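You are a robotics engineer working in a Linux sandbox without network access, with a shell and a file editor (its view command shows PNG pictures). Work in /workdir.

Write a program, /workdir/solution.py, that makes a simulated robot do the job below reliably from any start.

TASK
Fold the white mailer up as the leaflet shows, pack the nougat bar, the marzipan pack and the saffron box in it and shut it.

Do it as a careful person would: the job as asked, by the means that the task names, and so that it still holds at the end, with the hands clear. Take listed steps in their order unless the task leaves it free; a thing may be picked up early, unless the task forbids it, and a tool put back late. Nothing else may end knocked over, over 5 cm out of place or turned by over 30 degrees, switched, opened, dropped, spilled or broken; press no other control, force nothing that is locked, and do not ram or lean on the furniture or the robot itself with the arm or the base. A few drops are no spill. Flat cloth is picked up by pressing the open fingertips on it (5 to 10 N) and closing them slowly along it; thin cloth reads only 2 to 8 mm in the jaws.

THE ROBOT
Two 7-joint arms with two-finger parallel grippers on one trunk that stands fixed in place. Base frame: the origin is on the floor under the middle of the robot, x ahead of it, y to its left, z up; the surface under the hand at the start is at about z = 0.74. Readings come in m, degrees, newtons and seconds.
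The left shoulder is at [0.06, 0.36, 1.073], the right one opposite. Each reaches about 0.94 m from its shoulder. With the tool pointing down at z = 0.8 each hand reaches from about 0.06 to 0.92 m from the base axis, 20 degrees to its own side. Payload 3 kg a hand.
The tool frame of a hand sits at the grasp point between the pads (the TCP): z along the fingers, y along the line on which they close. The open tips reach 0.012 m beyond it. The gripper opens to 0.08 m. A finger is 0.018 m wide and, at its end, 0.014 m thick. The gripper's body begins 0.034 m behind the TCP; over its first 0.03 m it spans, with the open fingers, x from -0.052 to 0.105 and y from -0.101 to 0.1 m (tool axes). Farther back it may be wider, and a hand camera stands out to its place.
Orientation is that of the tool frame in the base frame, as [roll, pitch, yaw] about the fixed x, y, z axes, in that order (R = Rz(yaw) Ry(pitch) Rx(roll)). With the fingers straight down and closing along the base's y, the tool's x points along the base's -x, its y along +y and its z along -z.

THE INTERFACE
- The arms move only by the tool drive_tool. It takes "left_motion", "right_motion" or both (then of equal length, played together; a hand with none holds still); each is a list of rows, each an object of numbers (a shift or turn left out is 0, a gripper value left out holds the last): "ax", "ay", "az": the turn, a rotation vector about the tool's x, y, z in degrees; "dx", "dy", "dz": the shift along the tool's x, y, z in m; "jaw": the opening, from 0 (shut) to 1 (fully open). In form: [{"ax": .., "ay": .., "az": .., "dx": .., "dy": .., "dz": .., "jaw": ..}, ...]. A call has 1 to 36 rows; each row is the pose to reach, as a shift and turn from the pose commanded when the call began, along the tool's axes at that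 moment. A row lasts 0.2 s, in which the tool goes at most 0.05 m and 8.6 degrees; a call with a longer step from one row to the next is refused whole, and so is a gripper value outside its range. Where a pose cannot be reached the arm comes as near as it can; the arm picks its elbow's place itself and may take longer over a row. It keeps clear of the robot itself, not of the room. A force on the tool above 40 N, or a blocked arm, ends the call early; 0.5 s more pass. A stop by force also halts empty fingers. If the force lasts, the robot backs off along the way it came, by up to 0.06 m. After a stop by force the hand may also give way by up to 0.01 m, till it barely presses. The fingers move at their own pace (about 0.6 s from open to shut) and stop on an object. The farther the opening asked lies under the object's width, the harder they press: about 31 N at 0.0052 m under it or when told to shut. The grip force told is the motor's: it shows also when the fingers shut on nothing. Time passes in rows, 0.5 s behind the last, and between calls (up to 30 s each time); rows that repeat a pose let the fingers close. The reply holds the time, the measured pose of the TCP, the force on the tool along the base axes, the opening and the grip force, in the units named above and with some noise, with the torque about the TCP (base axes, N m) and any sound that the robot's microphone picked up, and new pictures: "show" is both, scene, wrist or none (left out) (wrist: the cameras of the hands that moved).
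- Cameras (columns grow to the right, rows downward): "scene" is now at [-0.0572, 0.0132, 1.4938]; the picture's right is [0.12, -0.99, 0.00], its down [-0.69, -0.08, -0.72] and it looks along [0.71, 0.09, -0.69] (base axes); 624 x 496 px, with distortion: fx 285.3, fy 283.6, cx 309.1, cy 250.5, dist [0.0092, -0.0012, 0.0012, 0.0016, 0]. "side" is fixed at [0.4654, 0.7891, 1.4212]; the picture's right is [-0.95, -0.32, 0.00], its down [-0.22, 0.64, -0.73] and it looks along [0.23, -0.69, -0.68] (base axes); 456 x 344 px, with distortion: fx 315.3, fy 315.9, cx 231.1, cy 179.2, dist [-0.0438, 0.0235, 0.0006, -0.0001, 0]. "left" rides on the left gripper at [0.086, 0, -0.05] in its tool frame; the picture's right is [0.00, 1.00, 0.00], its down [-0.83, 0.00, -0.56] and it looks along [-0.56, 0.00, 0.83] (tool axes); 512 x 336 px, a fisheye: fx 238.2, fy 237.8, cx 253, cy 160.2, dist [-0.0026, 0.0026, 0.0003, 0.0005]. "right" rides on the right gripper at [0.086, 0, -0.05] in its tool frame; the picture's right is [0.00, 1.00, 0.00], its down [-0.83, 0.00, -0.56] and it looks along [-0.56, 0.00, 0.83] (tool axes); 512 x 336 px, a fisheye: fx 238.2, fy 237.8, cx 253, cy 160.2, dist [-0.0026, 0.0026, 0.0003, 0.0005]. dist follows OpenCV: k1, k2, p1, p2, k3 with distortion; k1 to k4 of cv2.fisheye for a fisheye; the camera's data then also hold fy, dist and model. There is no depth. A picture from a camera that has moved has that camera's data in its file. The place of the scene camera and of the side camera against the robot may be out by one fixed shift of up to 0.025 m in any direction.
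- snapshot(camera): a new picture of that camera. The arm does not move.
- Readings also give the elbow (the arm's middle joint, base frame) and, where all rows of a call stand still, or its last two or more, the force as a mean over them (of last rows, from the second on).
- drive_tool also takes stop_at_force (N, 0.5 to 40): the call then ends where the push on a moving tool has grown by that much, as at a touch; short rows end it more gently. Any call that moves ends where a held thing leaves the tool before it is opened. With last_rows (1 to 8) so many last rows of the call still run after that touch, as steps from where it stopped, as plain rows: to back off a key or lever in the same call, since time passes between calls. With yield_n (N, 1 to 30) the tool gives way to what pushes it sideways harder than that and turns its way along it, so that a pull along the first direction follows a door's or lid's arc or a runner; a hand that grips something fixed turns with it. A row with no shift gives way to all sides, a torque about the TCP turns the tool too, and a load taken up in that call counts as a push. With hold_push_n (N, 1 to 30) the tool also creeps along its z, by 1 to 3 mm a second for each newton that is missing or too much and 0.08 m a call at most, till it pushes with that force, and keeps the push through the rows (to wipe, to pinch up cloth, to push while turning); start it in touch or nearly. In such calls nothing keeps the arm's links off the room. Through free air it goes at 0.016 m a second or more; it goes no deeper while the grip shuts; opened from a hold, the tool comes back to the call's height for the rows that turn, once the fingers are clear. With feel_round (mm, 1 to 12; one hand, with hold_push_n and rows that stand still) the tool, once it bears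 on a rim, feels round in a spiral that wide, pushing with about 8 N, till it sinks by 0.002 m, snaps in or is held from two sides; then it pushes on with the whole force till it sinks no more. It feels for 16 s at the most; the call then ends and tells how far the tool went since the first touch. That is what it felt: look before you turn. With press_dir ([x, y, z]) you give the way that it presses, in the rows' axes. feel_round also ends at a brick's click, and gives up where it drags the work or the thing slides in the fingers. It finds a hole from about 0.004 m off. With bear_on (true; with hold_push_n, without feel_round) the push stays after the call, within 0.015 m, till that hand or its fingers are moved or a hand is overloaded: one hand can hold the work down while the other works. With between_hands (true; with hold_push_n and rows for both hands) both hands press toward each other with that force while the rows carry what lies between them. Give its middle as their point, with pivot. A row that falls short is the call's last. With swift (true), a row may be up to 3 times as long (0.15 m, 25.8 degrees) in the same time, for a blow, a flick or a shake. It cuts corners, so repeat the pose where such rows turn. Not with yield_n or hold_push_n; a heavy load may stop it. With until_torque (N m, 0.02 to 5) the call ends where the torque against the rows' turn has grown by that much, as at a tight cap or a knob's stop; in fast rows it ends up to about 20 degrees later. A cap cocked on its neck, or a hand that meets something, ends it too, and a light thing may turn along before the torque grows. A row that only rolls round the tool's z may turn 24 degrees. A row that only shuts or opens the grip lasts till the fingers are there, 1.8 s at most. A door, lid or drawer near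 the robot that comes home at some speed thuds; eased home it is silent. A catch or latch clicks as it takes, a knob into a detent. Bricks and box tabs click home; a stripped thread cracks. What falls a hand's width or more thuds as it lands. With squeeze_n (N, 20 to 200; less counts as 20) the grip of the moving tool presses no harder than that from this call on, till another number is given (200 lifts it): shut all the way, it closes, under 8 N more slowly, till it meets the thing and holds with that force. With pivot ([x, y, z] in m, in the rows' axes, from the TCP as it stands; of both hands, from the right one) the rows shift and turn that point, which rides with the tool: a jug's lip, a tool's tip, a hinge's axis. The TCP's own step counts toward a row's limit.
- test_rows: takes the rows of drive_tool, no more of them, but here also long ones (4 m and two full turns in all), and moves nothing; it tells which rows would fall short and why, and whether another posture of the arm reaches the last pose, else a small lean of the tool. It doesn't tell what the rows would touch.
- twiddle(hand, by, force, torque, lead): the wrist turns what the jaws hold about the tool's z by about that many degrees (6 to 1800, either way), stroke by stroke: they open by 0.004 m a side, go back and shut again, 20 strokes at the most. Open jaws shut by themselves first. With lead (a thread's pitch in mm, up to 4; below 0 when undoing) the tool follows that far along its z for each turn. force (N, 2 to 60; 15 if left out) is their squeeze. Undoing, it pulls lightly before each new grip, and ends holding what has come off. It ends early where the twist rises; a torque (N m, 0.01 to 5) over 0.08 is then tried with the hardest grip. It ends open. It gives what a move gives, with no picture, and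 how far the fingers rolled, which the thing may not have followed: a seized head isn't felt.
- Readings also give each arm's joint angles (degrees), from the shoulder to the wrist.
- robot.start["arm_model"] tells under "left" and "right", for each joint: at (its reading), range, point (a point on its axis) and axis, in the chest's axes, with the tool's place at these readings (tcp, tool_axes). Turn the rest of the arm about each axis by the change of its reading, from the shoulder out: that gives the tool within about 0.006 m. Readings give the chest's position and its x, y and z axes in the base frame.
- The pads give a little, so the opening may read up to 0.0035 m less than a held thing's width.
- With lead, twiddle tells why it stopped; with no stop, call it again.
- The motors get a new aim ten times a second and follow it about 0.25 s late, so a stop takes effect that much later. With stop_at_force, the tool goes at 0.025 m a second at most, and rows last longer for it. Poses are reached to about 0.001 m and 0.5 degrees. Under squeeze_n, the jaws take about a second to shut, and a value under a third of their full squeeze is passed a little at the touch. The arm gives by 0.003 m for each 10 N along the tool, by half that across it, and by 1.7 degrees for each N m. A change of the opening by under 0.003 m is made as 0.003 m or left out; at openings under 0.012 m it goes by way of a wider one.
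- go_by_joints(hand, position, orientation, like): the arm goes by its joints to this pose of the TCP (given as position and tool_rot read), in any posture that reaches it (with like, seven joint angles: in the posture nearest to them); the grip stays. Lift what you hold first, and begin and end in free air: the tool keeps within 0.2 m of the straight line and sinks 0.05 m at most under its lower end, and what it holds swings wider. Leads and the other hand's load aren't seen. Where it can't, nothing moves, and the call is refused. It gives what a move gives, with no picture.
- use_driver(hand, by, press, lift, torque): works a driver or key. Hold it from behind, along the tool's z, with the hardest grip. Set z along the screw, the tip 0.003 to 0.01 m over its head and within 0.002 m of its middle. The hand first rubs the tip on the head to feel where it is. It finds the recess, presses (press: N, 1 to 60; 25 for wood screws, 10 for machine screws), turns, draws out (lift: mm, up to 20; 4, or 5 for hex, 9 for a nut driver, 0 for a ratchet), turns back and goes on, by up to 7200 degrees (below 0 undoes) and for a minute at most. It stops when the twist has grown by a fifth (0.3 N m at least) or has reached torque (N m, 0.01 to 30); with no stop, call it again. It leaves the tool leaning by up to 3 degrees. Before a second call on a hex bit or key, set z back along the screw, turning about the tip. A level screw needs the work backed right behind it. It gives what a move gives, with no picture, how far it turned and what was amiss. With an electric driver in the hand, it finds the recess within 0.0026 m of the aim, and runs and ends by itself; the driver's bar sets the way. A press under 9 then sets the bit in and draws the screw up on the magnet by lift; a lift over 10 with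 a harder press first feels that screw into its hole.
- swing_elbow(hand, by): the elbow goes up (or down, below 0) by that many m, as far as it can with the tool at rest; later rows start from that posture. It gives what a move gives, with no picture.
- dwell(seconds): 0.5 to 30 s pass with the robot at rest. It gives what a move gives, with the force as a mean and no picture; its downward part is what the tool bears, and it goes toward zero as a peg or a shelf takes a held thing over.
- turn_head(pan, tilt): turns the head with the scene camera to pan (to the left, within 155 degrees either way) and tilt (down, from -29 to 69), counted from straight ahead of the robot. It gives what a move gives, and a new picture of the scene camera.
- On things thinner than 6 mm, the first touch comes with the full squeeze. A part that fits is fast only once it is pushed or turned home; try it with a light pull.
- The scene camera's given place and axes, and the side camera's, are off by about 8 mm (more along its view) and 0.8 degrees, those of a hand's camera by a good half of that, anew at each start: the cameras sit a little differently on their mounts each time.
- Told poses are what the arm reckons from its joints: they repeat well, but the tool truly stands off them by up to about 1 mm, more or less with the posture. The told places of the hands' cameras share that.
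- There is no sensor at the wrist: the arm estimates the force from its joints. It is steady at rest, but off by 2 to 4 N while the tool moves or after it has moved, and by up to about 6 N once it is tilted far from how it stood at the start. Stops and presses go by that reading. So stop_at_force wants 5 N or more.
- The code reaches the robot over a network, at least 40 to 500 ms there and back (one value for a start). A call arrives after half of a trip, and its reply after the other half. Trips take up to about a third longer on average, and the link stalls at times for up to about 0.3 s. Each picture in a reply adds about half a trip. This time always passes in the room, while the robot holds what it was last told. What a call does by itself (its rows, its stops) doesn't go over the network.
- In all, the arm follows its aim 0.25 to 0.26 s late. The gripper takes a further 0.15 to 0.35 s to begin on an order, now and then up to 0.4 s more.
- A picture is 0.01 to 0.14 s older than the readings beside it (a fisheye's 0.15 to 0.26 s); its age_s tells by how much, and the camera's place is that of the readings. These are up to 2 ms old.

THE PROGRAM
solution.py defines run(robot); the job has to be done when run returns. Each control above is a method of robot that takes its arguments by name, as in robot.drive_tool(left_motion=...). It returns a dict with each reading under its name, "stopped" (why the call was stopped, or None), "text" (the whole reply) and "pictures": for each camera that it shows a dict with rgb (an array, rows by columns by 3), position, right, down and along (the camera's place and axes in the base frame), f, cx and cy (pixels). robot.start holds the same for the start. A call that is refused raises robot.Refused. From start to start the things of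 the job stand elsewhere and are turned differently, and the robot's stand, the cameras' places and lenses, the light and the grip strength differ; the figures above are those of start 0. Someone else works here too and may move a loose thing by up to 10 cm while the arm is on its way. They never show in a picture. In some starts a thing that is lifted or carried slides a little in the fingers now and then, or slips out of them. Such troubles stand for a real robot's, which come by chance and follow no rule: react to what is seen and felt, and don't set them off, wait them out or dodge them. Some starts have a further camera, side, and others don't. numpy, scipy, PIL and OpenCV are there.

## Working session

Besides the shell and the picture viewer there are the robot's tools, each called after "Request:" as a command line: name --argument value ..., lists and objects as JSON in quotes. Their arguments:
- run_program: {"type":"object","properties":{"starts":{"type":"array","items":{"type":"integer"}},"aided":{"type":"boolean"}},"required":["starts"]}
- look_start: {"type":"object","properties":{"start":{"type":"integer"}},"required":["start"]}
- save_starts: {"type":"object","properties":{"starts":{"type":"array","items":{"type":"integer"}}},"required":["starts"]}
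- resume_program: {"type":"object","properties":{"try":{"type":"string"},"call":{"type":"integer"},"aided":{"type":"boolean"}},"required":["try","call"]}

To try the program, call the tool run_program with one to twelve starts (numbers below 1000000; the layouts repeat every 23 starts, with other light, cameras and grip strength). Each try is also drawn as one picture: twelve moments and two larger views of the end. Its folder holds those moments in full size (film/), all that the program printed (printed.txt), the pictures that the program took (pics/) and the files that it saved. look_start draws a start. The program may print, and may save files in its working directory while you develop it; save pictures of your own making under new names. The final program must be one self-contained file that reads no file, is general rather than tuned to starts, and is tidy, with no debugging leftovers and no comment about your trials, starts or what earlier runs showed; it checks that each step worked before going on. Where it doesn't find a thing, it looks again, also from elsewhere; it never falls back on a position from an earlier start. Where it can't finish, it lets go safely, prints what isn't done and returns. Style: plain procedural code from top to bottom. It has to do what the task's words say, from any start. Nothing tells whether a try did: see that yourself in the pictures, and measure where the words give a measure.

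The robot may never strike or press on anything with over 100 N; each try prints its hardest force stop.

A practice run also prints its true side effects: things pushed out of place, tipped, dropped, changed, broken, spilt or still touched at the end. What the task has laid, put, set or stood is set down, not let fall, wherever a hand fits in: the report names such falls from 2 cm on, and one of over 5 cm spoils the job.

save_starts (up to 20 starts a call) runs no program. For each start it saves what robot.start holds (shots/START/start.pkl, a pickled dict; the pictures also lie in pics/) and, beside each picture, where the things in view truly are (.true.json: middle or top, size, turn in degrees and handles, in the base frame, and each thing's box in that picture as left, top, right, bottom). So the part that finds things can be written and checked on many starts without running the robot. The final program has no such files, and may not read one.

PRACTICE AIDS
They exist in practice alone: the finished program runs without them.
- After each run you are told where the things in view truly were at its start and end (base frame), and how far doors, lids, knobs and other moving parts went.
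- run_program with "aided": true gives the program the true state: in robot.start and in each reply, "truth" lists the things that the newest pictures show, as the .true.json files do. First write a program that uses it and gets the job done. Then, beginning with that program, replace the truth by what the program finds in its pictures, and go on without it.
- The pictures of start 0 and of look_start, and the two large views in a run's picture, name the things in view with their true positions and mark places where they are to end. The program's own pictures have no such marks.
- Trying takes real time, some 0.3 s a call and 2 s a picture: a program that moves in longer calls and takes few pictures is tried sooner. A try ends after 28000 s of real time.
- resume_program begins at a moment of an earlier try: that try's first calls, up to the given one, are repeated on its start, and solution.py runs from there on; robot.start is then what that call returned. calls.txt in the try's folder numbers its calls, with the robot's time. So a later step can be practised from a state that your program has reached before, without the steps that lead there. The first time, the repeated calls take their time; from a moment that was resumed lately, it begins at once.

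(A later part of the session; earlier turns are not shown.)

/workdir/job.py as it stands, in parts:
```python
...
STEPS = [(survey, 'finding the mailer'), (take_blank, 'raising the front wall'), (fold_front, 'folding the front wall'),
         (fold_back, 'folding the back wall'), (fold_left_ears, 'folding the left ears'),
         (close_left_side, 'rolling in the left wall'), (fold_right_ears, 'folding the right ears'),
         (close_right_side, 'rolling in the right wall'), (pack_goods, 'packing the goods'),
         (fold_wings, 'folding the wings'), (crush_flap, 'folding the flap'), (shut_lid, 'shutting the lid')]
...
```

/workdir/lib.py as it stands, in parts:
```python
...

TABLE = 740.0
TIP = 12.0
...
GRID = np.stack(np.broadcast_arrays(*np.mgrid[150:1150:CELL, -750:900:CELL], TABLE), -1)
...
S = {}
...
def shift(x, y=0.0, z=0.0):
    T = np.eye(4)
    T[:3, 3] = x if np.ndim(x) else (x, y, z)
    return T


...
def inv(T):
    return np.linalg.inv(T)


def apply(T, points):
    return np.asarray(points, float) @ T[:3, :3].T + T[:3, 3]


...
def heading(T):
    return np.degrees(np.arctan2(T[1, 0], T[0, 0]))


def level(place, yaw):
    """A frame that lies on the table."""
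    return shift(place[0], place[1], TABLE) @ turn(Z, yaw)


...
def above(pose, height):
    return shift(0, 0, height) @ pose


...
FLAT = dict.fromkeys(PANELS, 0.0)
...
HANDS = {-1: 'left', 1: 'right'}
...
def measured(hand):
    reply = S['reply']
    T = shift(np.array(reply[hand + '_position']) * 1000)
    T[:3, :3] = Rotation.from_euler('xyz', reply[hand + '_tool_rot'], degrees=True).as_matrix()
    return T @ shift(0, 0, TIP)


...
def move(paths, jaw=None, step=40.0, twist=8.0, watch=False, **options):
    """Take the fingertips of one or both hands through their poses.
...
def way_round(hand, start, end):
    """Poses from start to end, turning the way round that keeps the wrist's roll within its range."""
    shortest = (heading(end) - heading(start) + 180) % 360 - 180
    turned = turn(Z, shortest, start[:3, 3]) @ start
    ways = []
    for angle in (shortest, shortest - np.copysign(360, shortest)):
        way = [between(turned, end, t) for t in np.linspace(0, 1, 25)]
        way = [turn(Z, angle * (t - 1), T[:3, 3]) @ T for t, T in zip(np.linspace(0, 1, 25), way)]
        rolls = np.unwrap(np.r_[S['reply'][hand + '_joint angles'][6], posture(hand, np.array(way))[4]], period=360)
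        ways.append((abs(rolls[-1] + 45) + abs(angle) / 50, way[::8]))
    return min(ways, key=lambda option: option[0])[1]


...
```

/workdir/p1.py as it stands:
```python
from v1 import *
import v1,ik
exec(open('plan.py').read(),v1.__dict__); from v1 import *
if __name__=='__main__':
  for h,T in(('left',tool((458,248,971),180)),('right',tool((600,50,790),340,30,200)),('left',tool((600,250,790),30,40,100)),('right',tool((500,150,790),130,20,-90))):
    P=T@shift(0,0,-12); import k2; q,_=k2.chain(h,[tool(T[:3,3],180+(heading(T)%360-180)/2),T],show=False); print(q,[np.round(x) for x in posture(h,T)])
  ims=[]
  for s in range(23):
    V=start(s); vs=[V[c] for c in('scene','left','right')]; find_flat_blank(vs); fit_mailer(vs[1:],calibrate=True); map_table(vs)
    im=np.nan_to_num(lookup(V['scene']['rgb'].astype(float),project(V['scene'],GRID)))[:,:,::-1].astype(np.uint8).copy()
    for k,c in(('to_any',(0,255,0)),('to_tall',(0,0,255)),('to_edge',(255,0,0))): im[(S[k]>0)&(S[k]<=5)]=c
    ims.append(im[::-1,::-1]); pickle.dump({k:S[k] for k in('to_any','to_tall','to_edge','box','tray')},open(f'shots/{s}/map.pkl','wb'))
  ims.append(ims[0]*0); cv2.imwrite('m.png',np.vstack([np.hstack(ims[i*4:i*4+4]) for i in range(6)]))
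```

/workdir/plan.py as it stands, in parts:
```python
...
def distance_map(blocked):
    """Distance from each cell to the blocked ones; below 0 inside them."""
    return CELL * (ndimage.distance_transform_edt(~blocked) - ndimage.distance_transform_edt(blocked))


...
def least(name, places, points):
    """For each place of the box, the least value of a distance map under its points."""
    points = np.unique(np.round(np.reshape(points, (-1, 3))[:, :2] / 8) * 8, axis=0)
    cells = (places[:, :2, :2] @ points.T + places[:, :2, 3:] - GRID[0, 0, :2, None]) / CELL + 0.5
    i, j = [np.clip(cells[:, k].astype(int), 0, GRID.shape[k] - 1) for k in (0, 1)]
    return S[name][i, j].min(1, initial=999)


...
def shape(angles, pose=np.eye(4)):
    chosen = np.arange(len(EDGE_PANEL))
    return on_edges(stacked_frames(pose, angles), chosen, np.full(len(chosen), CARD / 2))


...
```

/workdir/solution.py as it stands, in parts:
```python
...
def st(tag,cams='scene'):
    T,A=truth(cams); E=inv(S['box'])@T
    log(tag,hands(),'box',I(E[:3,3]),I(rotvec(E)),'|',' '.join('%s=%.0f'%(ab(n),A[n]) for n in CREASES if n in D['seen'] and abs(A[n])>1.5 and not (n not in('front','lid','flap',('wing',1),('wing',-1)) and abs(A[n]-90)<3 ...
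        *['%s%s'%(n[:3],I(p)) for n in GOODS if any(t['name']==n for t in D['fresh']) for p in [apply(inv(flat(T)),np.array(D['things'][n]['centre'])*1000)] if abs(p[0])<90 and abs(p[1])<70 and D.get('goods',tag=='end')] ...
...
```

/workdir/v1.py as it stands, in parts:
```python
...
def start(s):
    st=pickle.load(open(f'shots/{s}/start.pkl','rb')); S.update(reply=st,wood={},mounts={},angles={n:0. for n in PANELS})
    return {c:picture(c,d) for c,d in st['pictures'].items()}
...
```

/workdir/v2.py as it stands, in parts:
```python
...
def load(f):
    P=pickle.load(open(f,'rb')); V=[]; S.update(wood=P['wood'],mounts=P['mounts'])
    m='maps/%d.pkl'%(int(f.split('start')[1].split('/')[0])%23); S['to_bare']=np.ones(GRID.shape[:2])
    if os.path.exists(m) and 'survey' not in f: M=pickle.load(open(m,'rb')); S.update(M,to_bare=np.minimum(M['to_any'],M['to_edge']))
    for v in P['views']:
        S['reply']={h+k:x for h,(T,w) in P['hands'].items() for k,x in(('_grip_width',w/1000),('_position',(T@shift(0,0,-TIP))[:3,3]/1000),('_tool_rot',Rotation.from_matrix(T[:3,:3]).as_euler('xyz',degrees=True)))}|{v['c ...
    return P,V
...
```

```bash
cd /workdir; ls shots/3 shots/3/pics; head -c 500 shots/3/pics/*scene.true.json
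```

```text
shots/3:
map.pkl
pics
start.pkl

shots/3/pics:
000_left.json
000_left.png
000_left.true.json
000_right.json
000_right.png
000_right.true.json
000_scene.json
000_scene.png
000_scene.true.json
000_side.json
000_side.png
000_side.true.json
{"time_s": 0.0, "things": [{"name": "white mailer", "centre": [0.572, 0.283, 0.741], "size": [0.196, 0.113, 0.003], "yaw": -124.0, "tilt": 0, "foot_top_z": [0.74, 0.743], "box": [241, 213, 306, 261]}, {"name": "nougat bar", "centre": [0.518, -0.031, 0.754], "size": [0.12, 0.045, 0.017], "yaw": 44.0, "tilt": 0, "foot_top_z": [0.746, 0.763], "box": [349, 243, 387, 279]}, {"name": "white mailer inside", "top": [0.575, 0.281, 0.743], "size": [0.152, 0.086], "yaw": -124.0}, {"name": "marzipan pack", 
```

```bash
cd /workdir && awk '$1>=215' runs/099_start6/log.txt | cut -c1-200 | tail -22; awk '$1>=219 && $1<=232' runs/099_start6/moves.txt | sed -E 's/\[ *-?[0-9]+( +-?[0-9]+){6}\]//g; s/ +/ /g' | cut -c1-200
```

```text
222 lay_in ok 63/75 was [-1  0] -0 err [-0.9 -0.9] 0.1   FW=89 L=-56 rT=93(-3) rI=87(+3) 
230 lay_in ok 92/92 was [-1 -1] -0 err [-1.1  0.3] -0.1   FW=89 L=-63(+7) rT=93(-3) rI=87(+3) 
232 good nougat bar 0.73 [ 699 -276  754] (array([-0.8,  1. ]), 0)
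234 good nougat bar 0.76 [ 699 -276  754] (array([-1.8, -2.4]), 0)
244 lay_in ok 54/59 was [-1  0] -0 err [ 1.2 -2.1] -0.3   FW=89 L=-63(+7) rT=93(-3) rI=87(+3) 
250 lay_in ok 93/93 was [ 1 -2] -0 err [-1.2  0.3] -0.1   FW=89 L=-63(+7) rT=93(-3) rI=87(+3) 
254 pinch_wings ok 188/192 was [-1  0] -0 err [-1.6  0.7] -0.4   L=-63 rT=93(-3) rI=87(+3) 
264 fold_wings ok 100/120 was [0 0] 1 err [-0.6 -0.9] 0.4   rT=93(-3) rI=87(+3) 
277 tuck_wings ok 84/98 was [-1 -3] 0 err [-1.2 -0.6] -0.2   rT=93(-3) rI=87(+3) 
286 tuck_flap ok 66/70 was [0 2] -0 err [-0.5 -1.1] -0.0   FW=90 L=43 
298 shut_lid ok 86/87 was [-1  3] 0 err [-0.6 -0.7] -0.1   FW=89 L=82(-3) TF=97(-7) rT=93(-3) rI=87(+3) 
304 shut_lid ok 86/87 was [-1 -1] -0 err [-0.5 -0.4] -0.1   FW=89 L=83 TF=96(-6) rT=93(-3) rI=87(+3) 
310 shut_lid ok 98/99 was [0 0] -0 err [-0.2 -2. ] 0.2   FW=89 L=83 TF=95(-5) rT=93(-3) rI=87(+3) 
316 shut_lid ok 98/101 was [ 0 -2] 0 err [-0.3 -1.3] -0.0   FW=89 L=83 TF=95(-5) rT=93(-3) rI=87(+3) 
322 shut_lid ok 98/100 was [ 0 -1] -0 err [-0.3 -1.7] -0.1   FW=89 L=83 TF=95(-5) rT=93(-3) rI=87(+3) 
322 TROUBLE in shut_lid the lid does not stay shut
325 end l[-400  -52  280] F[0 0 0] w40 r[ 91  -9 214] F[-3  2  0] w0 box [0 2 0] [0 0 0] | FW=89 L=83 TF=95 rI=87 rW=89 mar[-35  -3  12] saf[43  5 11] nou[ 3  6 29]
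219 swing/lay_in l[-301 -30 270] F[ 1 0 -1] w24 r[ 38 6 100] F[-1 0 0] w41 
223 lay_in/pack l[-301 -28 270] F[ 1 0 -1] w24 r[38 7 86] F[0 1 0] w36 stopped in row 2 (right hand): the held thing left the tool; the commanded pose is now the measured one
224 lay_in/pack l[-301 -28 270] F[ 1 0 -1] w24 r[38 7 86] F[0 1 0] w21 stopped in row 1 (right hand): the held thing left the tool; the commanded pose is now the measured one
225 lay_in/pack l[-301 -28 270] F[ 1 0 -1] w24 r[38 6 85] F[0 1 0] w0 
226 lay_in/pack l[-301 -28 270] F[1 0 0] w24 r[38 7 26] F[-1 0 0] w0 stopped in row 2 (right hand): the force on the tool changed by as much as was asked; the commanded pose now lies on the row's line
227 grip/lay_in l[-301 -28 270] F[1 0 0] w24 r[38 5 26] F[-1 0 0] w48 
228 lay_in/pack l[-301 -28 270] F[1 1 0] w24 r[ 0 -45 159] F[ 0 0 -1] w48 
231 swing/search_good l[-301 -29 270] F[0 1 0] w24 r[301 34 219] F[-2 0 0] w48 
```

```bash
cd /workdir; cat > lay.py <<'P'
from p2 import *
import json
L=[]
for k in range(23):
    d={}
    for f in glob.glob('shots/%d/pics/*.true.json'%k):
        for t in json.load(open(f))['things']:
            if 'centre' in t: d[t['name']]=t
    M=pickle.load(open('maps/%d.pkl'%k,'rb')); top=GRID[M['to_edge']>0]; x0,y0,y1=top[:,0].min(),top[:,1].min(),top[:,1].max()
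    b,t=d['white mailer'],d['marzipan pack']; B=level(np.array(b['centre'])*1000,b['yaw']); c=apply(B,(0,85,0))
    L.append(dict(k=k,x0=x0,y0=y0,y1=y1,c=c[:2],yaw=b['yaw'],t=np.array(t['centre'][:2])*1000,tyaw=t['yaw']))
    if __name__=='__main__':
        tall=GRID[M['to_tall']<0]; lf=tall[(tall[:,1]<450)&(tall[:,1]>-300)]
        print(k,'table',x0,y0,y1,'blank',c[:2].round(),(c[:2]-(x0,y0)).round(),b['yaw'],'tray',L[-1]['t'],(L[-1]['t']-(x0,y0)).round(),t['yaw'],'tall x',lf[:,0].min())
P
python3 lay.py
```

```text
Traceback (most recent call last):
  File "/workdir/lay.py", line 1, in <module>
    from p2 import *
  File "/workdir/p2.py", line 1, in <module>
    from p1 import *
  File "/workdir/p1.py", line 1, in <module>
    from v1 import *
  File "/workdir/v1.py", line 2, in <module>
    from lay import layout
  File "/workdir/lay.py", line 6, in <module>
    for f in glob.glob('shots/%d/pics/*.true.json'%k):
             ^^^^
NameError: name 'glob' is not defined. Did you forget to import 'glob'?
```

```bash
cd /workdir && mv lay.py spread.py; ls -la __pycache__ | grep -i lay; grep -n "layout" *.py | grep -v '^spread' | cut -c1-170; cat v1.py | cut -c1-220; ls *.py | tr '\n' ' '
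```

```text
cs.py:2:from lay import layout
cs.py:12:    T=layout(s); m=T['white mailer']; g=T.get('goods tray')
g0.py:4:    V=start(s); v=V['right']; g=layout(s)['marzipan pack']; T=level(np.array(g['centre'])*1000,g['yaw'])
g0.py:9:        g=layout(s)[n]; G=level(np.array(g['centre'])*1000,g['yaw']); a,b=np.array(g['size'][:2])*500
g2.py:4:    V=start(s); L=layout(s); r=[]
g3.py:7:    V=start(s); L=layout(s); v=V['right']; o=[]
g4.py:8:    V=start(s); L=layout(s); m=L['white mailer']; S['box']=level(np.array(m['centre'])*1000,m['yaw']); c=np.mean([L[n]['centre'] for n in GOODS],0)*1000
g6.py:13:    V=start(s); c=np.array(layout(s)['marzipan pack']['centre'])*1000; g=c+np.stack(np.broadcast_arrays(*np.mgrid[-140:140:2.,-140:140:2.],-10),-1); rep(s,sample
k1.py:3:from lay import layout
k1.py:12:    m=layout(s)['white mailer']; setbox(m['centre'],m['yaw']); yaw=m['yaw']
v1.py:2:from lay import layout
v1.py:16:    t=time.time(); V=start(s); m=layout(s)['white mailer']; T=level(np.array(m['centre'])*1000,m['yaw'])
import pickle,time,sys
from lay import layout
exec(open('lib.py').read()); from hooks import hooked; exec(hooked(open('see.py').read()))
np.set_printoptions(precision=1,suppress=True,linewidth=200)
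def start(s):
    st=pickle.load(open(f'shots/{s}/start.pkl','rb')); S.update(reply=st,wood={},mounts={},angles={n:0. for n in PANELS})
    return {c:picture(c,d) for c,d in st['pictures'].items()}
def draw(v,sc=1.5,B=None,A=None):
    im=cv2.resize(v['rgb'][:,:,::-1],None,fx=sc,fy=sc,interpolation=cv2.INTER_CUBIC); im[cv2.resize(np.isnan(v['card']).astype(np.uint8),im.shape[1::-1])>0]//=2
    F=stacked_frames(S['box'] if B is None else B,A or S['angles']); ch,face,n,found,clear=edge_steps(v,F,3); p=project(v,on_edges(F,ch,face))
    for a,b,c in zip(p,found,clear): cv2.circle(im,tuple(((a+.5)*sc-.5).round().astype(int).tolist()),1,(0,255,0) if c and np.linalg.norm(a-b)<2 else (0,0,255),-1)
    return im
if __name__=='__main__':
  ims=[]
  for s in range(23):
    t=time.time(); V=start(s); m=layout(s)['white mailer']; T=level(np.array(m['centre'])*1000,m['yaw'])
    sc=find_flat_blank([V[c] for c in('scene','left','right')]); D=inv(T)@S['box']; t1=time.time()-t
    q=fit_mailer([V['left'],V['right']],calibrate=True); E=inv(T)@S['box']
    print(s,'%.2f'%sc,D[:2,3],'%.0f'%heading(D),'| %.2f'%q,E[:3,3],'%.1f'%heading(E),'t %.1f %.1f'%(t1,time.time()-t-t1))
    if s in(3,10,14): ims.append(np.hstack([draw(V['left']),draw(V['right'])]))
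  cv2.imwrite('m.png',np.vstack(ims))
base.py close.py close_bak.py close_keep.py col.py cs.py dev.py ed.py final_116.py g0.py g1.py g2.py g3.py g4.py g5.py g6.py geo.py hooks.py ik.py job.py k.py k1.py k10.py k11.py k2.py k3.py k4.py k5.py k6.py k7.py k8.py k9.py lib.py lib081.py m1.py m2.py m3.py mont.py p1.py p2.py p3.py plan.py rect.py see.py solution.py spread.py steps.py steps081.py steps082.py steps_105.py steps_keep.py summ.py t.py t038.py t041.py t042.py t043.py t045.py t1.py t2.py t3.py t4.py t5.py t6.py t7.py t8.py top.py v1.py v2.py v3.py v4.py v5.py v6.py v7.py v8.py z1.py ls: cannot access '__pycache__': No such file or directory
```

```bash
cd /workdir && cat > lay.py <<'P'
import json,glob
def layout(s): return {t['name']:t for f in sorted(glob.glob('/workdir/shots/%d/pics/*.true.json'%s)) for t in json.load(open(f))['things']}
P
sed -i 's/^import json/import json,glob/' spread.py; python3 spread.py; python3 -c "
from lay import layout
print({n for k in range(23) for n in layout(k) if 'white' not in n})"
```

```text
0 table 370.0 -405.0 785.0 blank [650. 301.] [280. 706.] -9.0 tray [ 630. -172.] [260. 233.] -27.0 tall x 870.0
1 table 370.0 -505.0 680.0 blank [617. 149.] [247. 654.] -85.0 tray [ 570. -229.] [200. 276.] -86.0 tall x 850.0
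2 table 370.0 -460.0 730.0 blank [674. 195.] [304. 655.] -89.0 tray [ 588. -269.] [218. 191.] -85.0 tall x 890.0
3 table 370.0 -355.0 835.0 blank [642. 235.] [272. 590.] -124.0 tray [577. -92.] [207. 263.] 44.0 tall x 875.0
4 table 370.0 -455.0 735.0 blank [672. 248.] [302. 703.] -25.0 tray [ 570. -244.] [200. 211.] -105.0 tall x 890.0
5 table 370.0 -505.0 680.0 blank [604. 101.] [234. 606.] -58.0 tray [ 666. -316.] [296. 189.] -122.0 tall x 885.0
6 table 370.0 -405.0 780.0 blank [639. 237.] [269. 642.] -98.0 tray [ 664. -198.] [294. 207.] -156.0 tall x 870.0
7 table 420.0 -460.0 735.0 blank [682. 270.] [262. 730.] -13.0 tray [ 680. -180.] [260. 280.] -98.0 tall x 890.0
8 table 320.0 -355.0 835.0 blank [541. 261.] [221. 616.] 0.0 tray [648. -98.] [328. 257.] 1.0 tall x 825.0
9 table 370.0 -455.0 730.0 blank [553. 229.] [183. 684.] 40.0 tray [ 601. -248.] [231. 207.] -153.0 tall x 845.0
10 table 515.0 -355.0 835.0 blank [739. 279.] [224. 634.] -47.0 tray [ 785. -160.] [270. 195.] -40.0 tall x 1020.0
11 table 405.0 -555.0 630.0 blank [529.  28.] [124. 583.] 39.0 tray [ 615. -331.] [210. 224.] 138.0 tall x 755.0
12 table 370.0 -405.0 785.0 blank [621. 289.] [251. 694.] -2.0 tray [ 588. -116.] [218. 289.] 110.0 tall x 885.0
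13 table 420.0 -410.0 780.0 blank [667. 309.] [247. 719.] 11.0 tray [ 725. -231.] [305. 179.] -151.0 tall x 910.0
14 table 275.0 -405.0 780.0 blank [538. 315.] [263. 720.] 25.0 tray [ 466. -114.] [191. 291.] -10.0 tall x 715.0
15 table 370.0 -355.0 835.0 blank [607. 255.] [237. 610.] -63.0 tray [ 606. -126.] [236. 229.] -121.0 tall x 835.0
16 table 320.0 -510.0 680.0 blank [569.  -3.] [249. 507.] -124.0 tray [ 554. -278.] [234. 232.] 59.0 tall x 820.0
17 table 320.0 -360.0 835.0 blank [579. 342.] [259. 702.] -67.0 tray [ 649. -140.] [329. 220.] -103.0 tall x 835.0
18 table 420.0 -405.0 785.0 blank [652. 312.] [232. 717.] -57.0 tray [ 593. -225.] [173. 180.] -78.0 tall x 890.0
19 table 370.0 -555.0 630.0 blank [603. 119.] [233. 674.] 9.0 tray [ 699. -362.] [329. 193.] 9.0 tall x 705.0
20 table 420.0 -560.0 630.0 blank [672. 165.] [252. 725.] -61.0 tray [ 552. -336.] [132. 224.] -159.0 tall x 755.0
21 table 320.0 -355.0 835.0 blank [606. 245.] [286. 600.] -86.0 tray [ 476. -148.] [156. 207.] 49.0 tall x 825.0
22 table 370.0 -355.0 835.0 blank [645. 273.] [275. 628.] -79.0 tray [ 652. -106.] [282. 249.] -104.0 tall x 860.0
{'goods tray', 'saffron box', 'nougat bar', 'marzipan pack'}
```

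```bash
cd /workdir && cat > dry_src.py <<'P'

# ---------------------------------------------------------------- dry run on made-up layouts, 30 mm above the real table
import pickle,zlib,inspect,traceback,builtins
np.set_printoptions(precision=1,suppress=True,linewidth=200)
I=lambda v:np.round(v).astype(int)
BASE=pickle.loads(zlib.decompress(BASE))
def invent(seed):
    rng=np.random.default_rng(seed)
    while True:
        k=rng.integers(23); B=BASE[k]; top,tall=B['top'],B['tall']; x0,y0=GRID[top][:,:2].min(0)
        for _ in range(200):
            c=(x0+rng.uniform(170,305),y0+rng.uniform(540,735)); yaw=rng.uniform(-130,45); box=level(c,yaw)@shift(0,-85)
            T=level((x0+rng.uniform(130,330),y0+rng.uniform(175,295)),rng.uniform(0,360))
            p=np.abs(apply(inv(T),GRID)); tray=(p[...,0]<87)&(p[...,1]<137)
            S['to_tall'],S['to_any'],S['to_edge']=distance_map(tall),distance_map(tall|tray),distance_map(~top)
            if -10<c[1]<350 and 515<c[0]<745 and least('to_any',box[None],shape({}))[0]>0 and least('to_edge',box[None],shape({}))[0]>-45 and S['to_tall'][tray].min()>0 and S['to_edge'][tray].min()>0:
                S.update(to_bare=np.minimum(S['to_any'],S['to_edge']),tray=GRID[tray],box=box,angles=dict(FLAT),mounts={},clicks=0)
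                D['goods']={n:T@shift(0,y,23) for n,y in(('nougat bar',85),('marzipan pack',0),('saffron box',-85))}
                return k,'base %d blank %s %.0f tray %s %.0f'%(k,I(box[:2,3]),yaw,I(T[:2,3]),heading(T))
D=dict(calls=0)
def log(*a):
    with open('dry.txt','a') as f: builtins.print(*a,file=f)
class Dry:
    def __init__(s,r): s.r=r; s.start=r.start; s.Refused=r.Refused
    def __getattr__(s,n):
        f=getattr(s.r,n)
        def g(**k):
            k.pop('stop_at_force',None); D['calls']+=1
            fs=[x for x in inspect.stack(0)[1:9] if x.function not in('move','work','g','both','dmove','<lambda>')]; who='/'.join('%s:%d'%(x.function,x.lineno) for x in fs[:2])
            try: r=f(**k)
            except s.Refused as e: log('   refused',who,str(e)[:120]); raise
            S['clicks']=1
            with open('moves.txt','a') as o: builtins.print(D.get('seed'),D['calls'],who,*[I(r[h+'_joint angles']) for h in HANDS.values()],r.get('stopped') or '',file=o)
            for l in r['text'].split('\n'):
                if 'out of reach' in l: log('  ',D['calls'],who,re.sub(r'out of reach, approached as far as the arm can|\(1 is at the shoulder\)','',l)[:150],'of',len(k.get('left_motion') or k.get('right_motion') or []))
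            return r
        return g
def opening(hand):
    f=inspect.stack(0)[1]
    return f.frame.f_locals['width'] if f.function in('pick','lay_in') else 10 if f.function=='roll_in' else 3
def look(*a,**k): return True
def picture(*a): return None
def find_good(view,name,near,reach): return D['goods'][name]
def crowding(*a): return [0,0]
def marzipan_offset(p): return -11
def shown_in_box(*a): return 0
def bear_on(hand,force): move({hand:above(S[hand],-5)})
def find_flat_blank(v): return 2
def fit_mailer(*a,**k): return 1
def map_table(v): pass
_slide=slide
def slide(hand,goal): D['places'].append('%s%.0f'%(I(goal[:2,3]),heading(goal))); _slide(hand,goal)
_plan=plan_scoop
def plan_scoop(*a): r=_plan(*a); log('   plan',*r[:3],I(-100*r[3][:3,2])); return r
def reset(k):
    for h in HANDS.values(): S[h]=measured(h)
    for attempt in range(3):
        try: move({h:above(S[h],max(1000-S[h][2,3],0)) for h in HANDS.values()})
        except Trouble: pass
        ok=0
        for h in sorted(HANDS.values(),key=lambda h:(h=='left')==(attempt%2)):
            p,o,j=BASE[k][h]
            for pos in ([0.5,0.4 if h=='left' else -0.4,1.05],) if attempt else ():
                try: S['reply']=S['robot'].r.go_by_joints(hand=h,position=pos,orientation=o,like=j)
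                except S['robot'].Refused: pass
            try: S['reply']=S['robot'].r.go_by_joints(hand=h,position=p,orientation=o,like=j); ok+=1
            except S['robot'].Refused: pass
            S[h]=measured(h)
        if ok==2: return True
def run(robot):
    S.update(robot=Dry(robot),reply=robot.start,wood={},clicks=0)
    own=int(robot.start['pictures']['scene']['rgb'].astype(int).sum()%9973)
    try: import os; own=int(re.search(r'start(\d+)',os.getcwd())[1])
    except Exception: pass
    seeds=SEEDS(own); log('own',own)
    for seed in seeds:
        k,words=invent(seed); D.update(seed=seed,places=[],calls=0)
        if not reset(k): log('no reset'); return
        log('SEED',seed,words)
        try:
            for f,_ in STEPS:
                f()
                if f.__name__==LAST: break
            log('   ok',*D['places'])
        except (Trouble,robot.Refused) as e: log('   TROUBLE',f.__name__,str(e)[:150],*D['places'])
        except Exception: log('   BUG',traceback.format_exc()[-600:])
P
cat > mkdry <<'P'
#!/usr/bin/env python3
# mkdry "seeds expr of own" [last]
import sys,pickle,zlib,ast,numpy as np
s=''.join(open('/workdir/'+f).read() for f in('lib.py','see.py','plan.py','steps.py','close.py','job.py')).replace('TABLE = 740.0','TABLE = 770.0')
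B=[]
for k in range(23):
    M=pickle.load(open('/workdir/maps/%d.pkl'%k,'rb')); st=pickle.load(open('/workdir/shots/%d/start.pkl'%k,'rb'))
    B.append(dict(top=M['to_edge']>0,tall=M['to_tall']<0,**{h:tuple(list(map(float,st[h+n])) for n in('_position','_tool_rot','_joint angles')) for h in('left','right')}))
s+='\nBASE=%r\nSEEDS=lambda own:%s\nLAST=%r\n'%(zlib.compress(pickle.dumps(B),9),sys.argv[1],(sys.argv[2:]+[''])[0])+open('/workdir/dry_src.py').read()
ast.parse(s); open('/workdir/solution.py','w').write(s); print(len(s))
P
chmod +x mkdry; ./mkdry "range(own*100,own*100+2)"; python3 - <<'P'
exec(open('/workdir/solution.py').read())
import time; t=time.time()
for s in range(6): print(invent(s))
print(time.time()-t); print([np.round(BASE[k][h][0],2) for k in (0,1,2,3) for h in('left','right')])
M=pickle.load(open('/workdir/maps/10.pkl','rb')); t=GRID[M['to_tall']<0]; print(t[t[:,0]<1000][:,:2].min(0))
P
```

```text
135236
(np.int64(19), 'base 19 blank [648 116] 42 tray [ 637 -302] -112')
(np.int64(10), 'base 10 blank [671 341] -125 tray [ 796 -115] 119')
(np.int64(19), 'base 19 blank [503 178] -114 tray [ 620 -293] 68')
(np.int64(18), 'base 18 blank [721 211] 37 tray [ 607 -152] -109')
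(np.int64(16), 'base 16 blank [483 257] -116 tray [ 571 -290] -71')
(np.int64(15), 'base 15 blank [464 282] -82 tray [ 676 -172] -115')
0.15797710418701172
[array([0.5, 0.2, 1. ]), array([ 0.6, -0.3,  1.1]), array([0.5, 0.2, 1. ]), array([ 0.6, -0.4,  1.1]), array([0.6, 0.2, 1.1]), array([ 0.5, -0.3,  1. ]), array([0.6, 0.4, 1.1]), array([ 0.6, -0.2,  1. ])]
[855. 625.]
```

Request:
run_program --starts '[10]' --aided true

```text
start 10: the program ran to its end; ended at 906 s after 335 calls; force stops 0; side effects: none; picture: runs/118_start10/film.png
truly, at the start (base frame, m): white mailer middle [0.677, 0.221, 0.741], turned -47.0 degrees; nougat bar middle [0.84, -0.095, 0.754], turned -40.0 degrees; white mailer inside top [0.68, 0.224, 0.743], turned -47.0 degrees; marzipan pack middle [0.785, -0.16, 0.755], turned -40.0 degrees; saffron box middle [0.73, -0.224, 0.754], turned -40.0 degrees; white mailer left outer wall middle [0.587, 0.318, 0.741], turned to -0.0 degrees (shut 90.0, open 0.0); white mailer left wall top middle [0.562, 0.345, 0.741], turned to -0.0 degrees (shut 90.0, open 0.0); white mailer left inner wall middle [0.538, 0.371, 0.741], turned to 0.0 degrees (shut 90.0, open 0.0); white mailer left back ear middle [0.661, 0.369, 0.741], turned to 0.0 degrees (shut 90.0, open 0.0); white mailer left front ear middle [0.531, 0.249, 0.741], turned to -0.0 degrees (shut 90.0, open 0.0); white mailer back wall middle [0.743, 0.282, 0.741], turned to -0.0 degrees (shut 90.0, open 0.0); white mailer left lid wing middle [0.732, 0.424, 0.741], turned to 0.0 degrees (shut 90.0, open 0.0); white mailer front wall middle [0.611, 0.16, 0.741], turned to 0.0 degrees (shut 90.0, open 0.0); white mailer lid middle [0.808, 0.342, 0.741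], turned to -0.0 degrees (shut 90.0, open 0.0); goods tray middle [0.785, -0.16, 0.746], turned -40.0 degrees; white mailer right back ear middle [0.824, 0.193, 0.741], turned to 0.0 degrees (shut 90.0, open 0.0)
truly, at the end (base frame, m): white mailer middle [0.677, 0.221, 0.741], turned -47.0 degrees; nougat bar middle [0.84, -0.095, 0.754], turned -40.0 degrees; white mailer inside top [0.68, 0.224, 0.743], turned -47.0 degrees; marzipan pack middle [0.785, -0.16, 0.755], turned -40.0 degrees; saffron box middle [0.73, -0.224, 0.754], turned -40.0 degrees; white mailer right front ear middle [0.694, 0.073, 0.741], turned to -0.0 degrees (shut 90.0, open 0.0); goods tray middle [0.785, -0.16, 0.746], turned -40.0 degrees; white mailer front wall middle [0.611, 0.16, 0.741], turned to 0.0 degrees (shut 90.0, open 0.0); white mailer right outer wall middle [0.767, 0.124, 0.741], turned to -0.0 degrees (shut 90.0, open 0.0); white mailer right wall top middle [0.792, 0.097, 0.741], turned to 0.0 degrees (shut 90.0, open 0.0); white mailer right inner wall middle [0.817, 0.071, 0.741], turned to 0.0 degrees (shut 90.0, open 0.0); white mailer left front ear middle [0.531, 0.249, 0.741], turned to -0.0 degrees (shut 90.0, open 0.0); white mailer right back ear middle [0.824, 0.193, 0.741], turned to 0.0 degrees (shut 90.0, open 0.0); white mailer back wall middle [0.743, 0.282, 0.741], turned to -0.0 degrees (shut 90.0, open 0.0); white mailer left outer wall middle [0.587, 0.318, 0.741], turned to -0.0 degrees (shut 90.0, open 0.0); white mailer left wall top middle [0.562, 0.345, 0.741], turned to -0.0 degrees (shut 90.0, open 0.0)
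truly, parts that move: white mailer left outer wall turns from 90 (shut) to 0 (open) degrees: -0 at the start, -0 to -0 on the way, -0 at the end; white mailer left wall top turns from 90 (shut) to 0 (open) degrees: -0 at the start, -0 to -0 on the way, -0 at the end; white mailer left inner wall turns from 90 (shut) to 0 (open) degrees: 0 at the start, 0 to 0 on the way, 0 at the end; white mailer left back ear turns from 90 (shut) to 0 (open) degrees: 0 at the start, 0 to 0 on the way, 0 at the end; white mailer left front ear turns from 90 (shut) to 0 (open) degrees: -0 at the start, -0 to -0 on the way, -0 at the end; white mailer back wall turns from 90 (shut) to 0 (open) degrees: -0 at the start, -0 to -0 on the way, -0 at the end; white mailer left lid wing turns from 90 (shut) to 0 (open) degrees: 0 at the start, 0 to 0 on the way, 0 at the end; white mailer front wall turns from 90 (shut) to 0 (open) degrees: 0 at the start, 0 to 0 on the way, 0 at the end
```

```bash
cd /workdir; cat runs/118*/dry.txt
```

```text
own 10
SEED 1000 base 4 blank [537 183] -94 tray [ 606 -257] 101
   plan 0 1 70 [-44  37  82]
   ok [570  80]-20 [596 102]-75 [565  30]-15 [580 150]100 [580 150]100 [570 100]-90
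SEED 1001 base 20 blank [669 -36] 37 tray [ 707 -372] -40
   plan 60 1 40 [-57   0  82]
   plan 0 1 40 [-57   0  82]
   125 slide:776/slide:1695 left hand : row 36 (row 36: joint 1, 2 at its end ; short by 0.011 m and 5.0 degrees) of 36
   126 slide:776/slide:1695 left hand : row 1 (row 1: joint 1, 2 at its end ; short by 0.01 m and 4.0 degrees) of 2
   127 slide:776/slide:1695 left hand : row 1 (row 1: joint 1, 2 at its end ; short by 0.01 m and 4.0 degrees) of 2
   128 slide:776/slide:1695 left hand : row 1 (row 1: joint 1, 2 at its end ; short by 0.01 m and 4.0 degrees) of 2
   TROUBLE pack_goods a hand does not reach its place [570  80]-20 [620  90]-75 [565  18]-15 [580 150]100 [580 150]100 [606  16]-90
```

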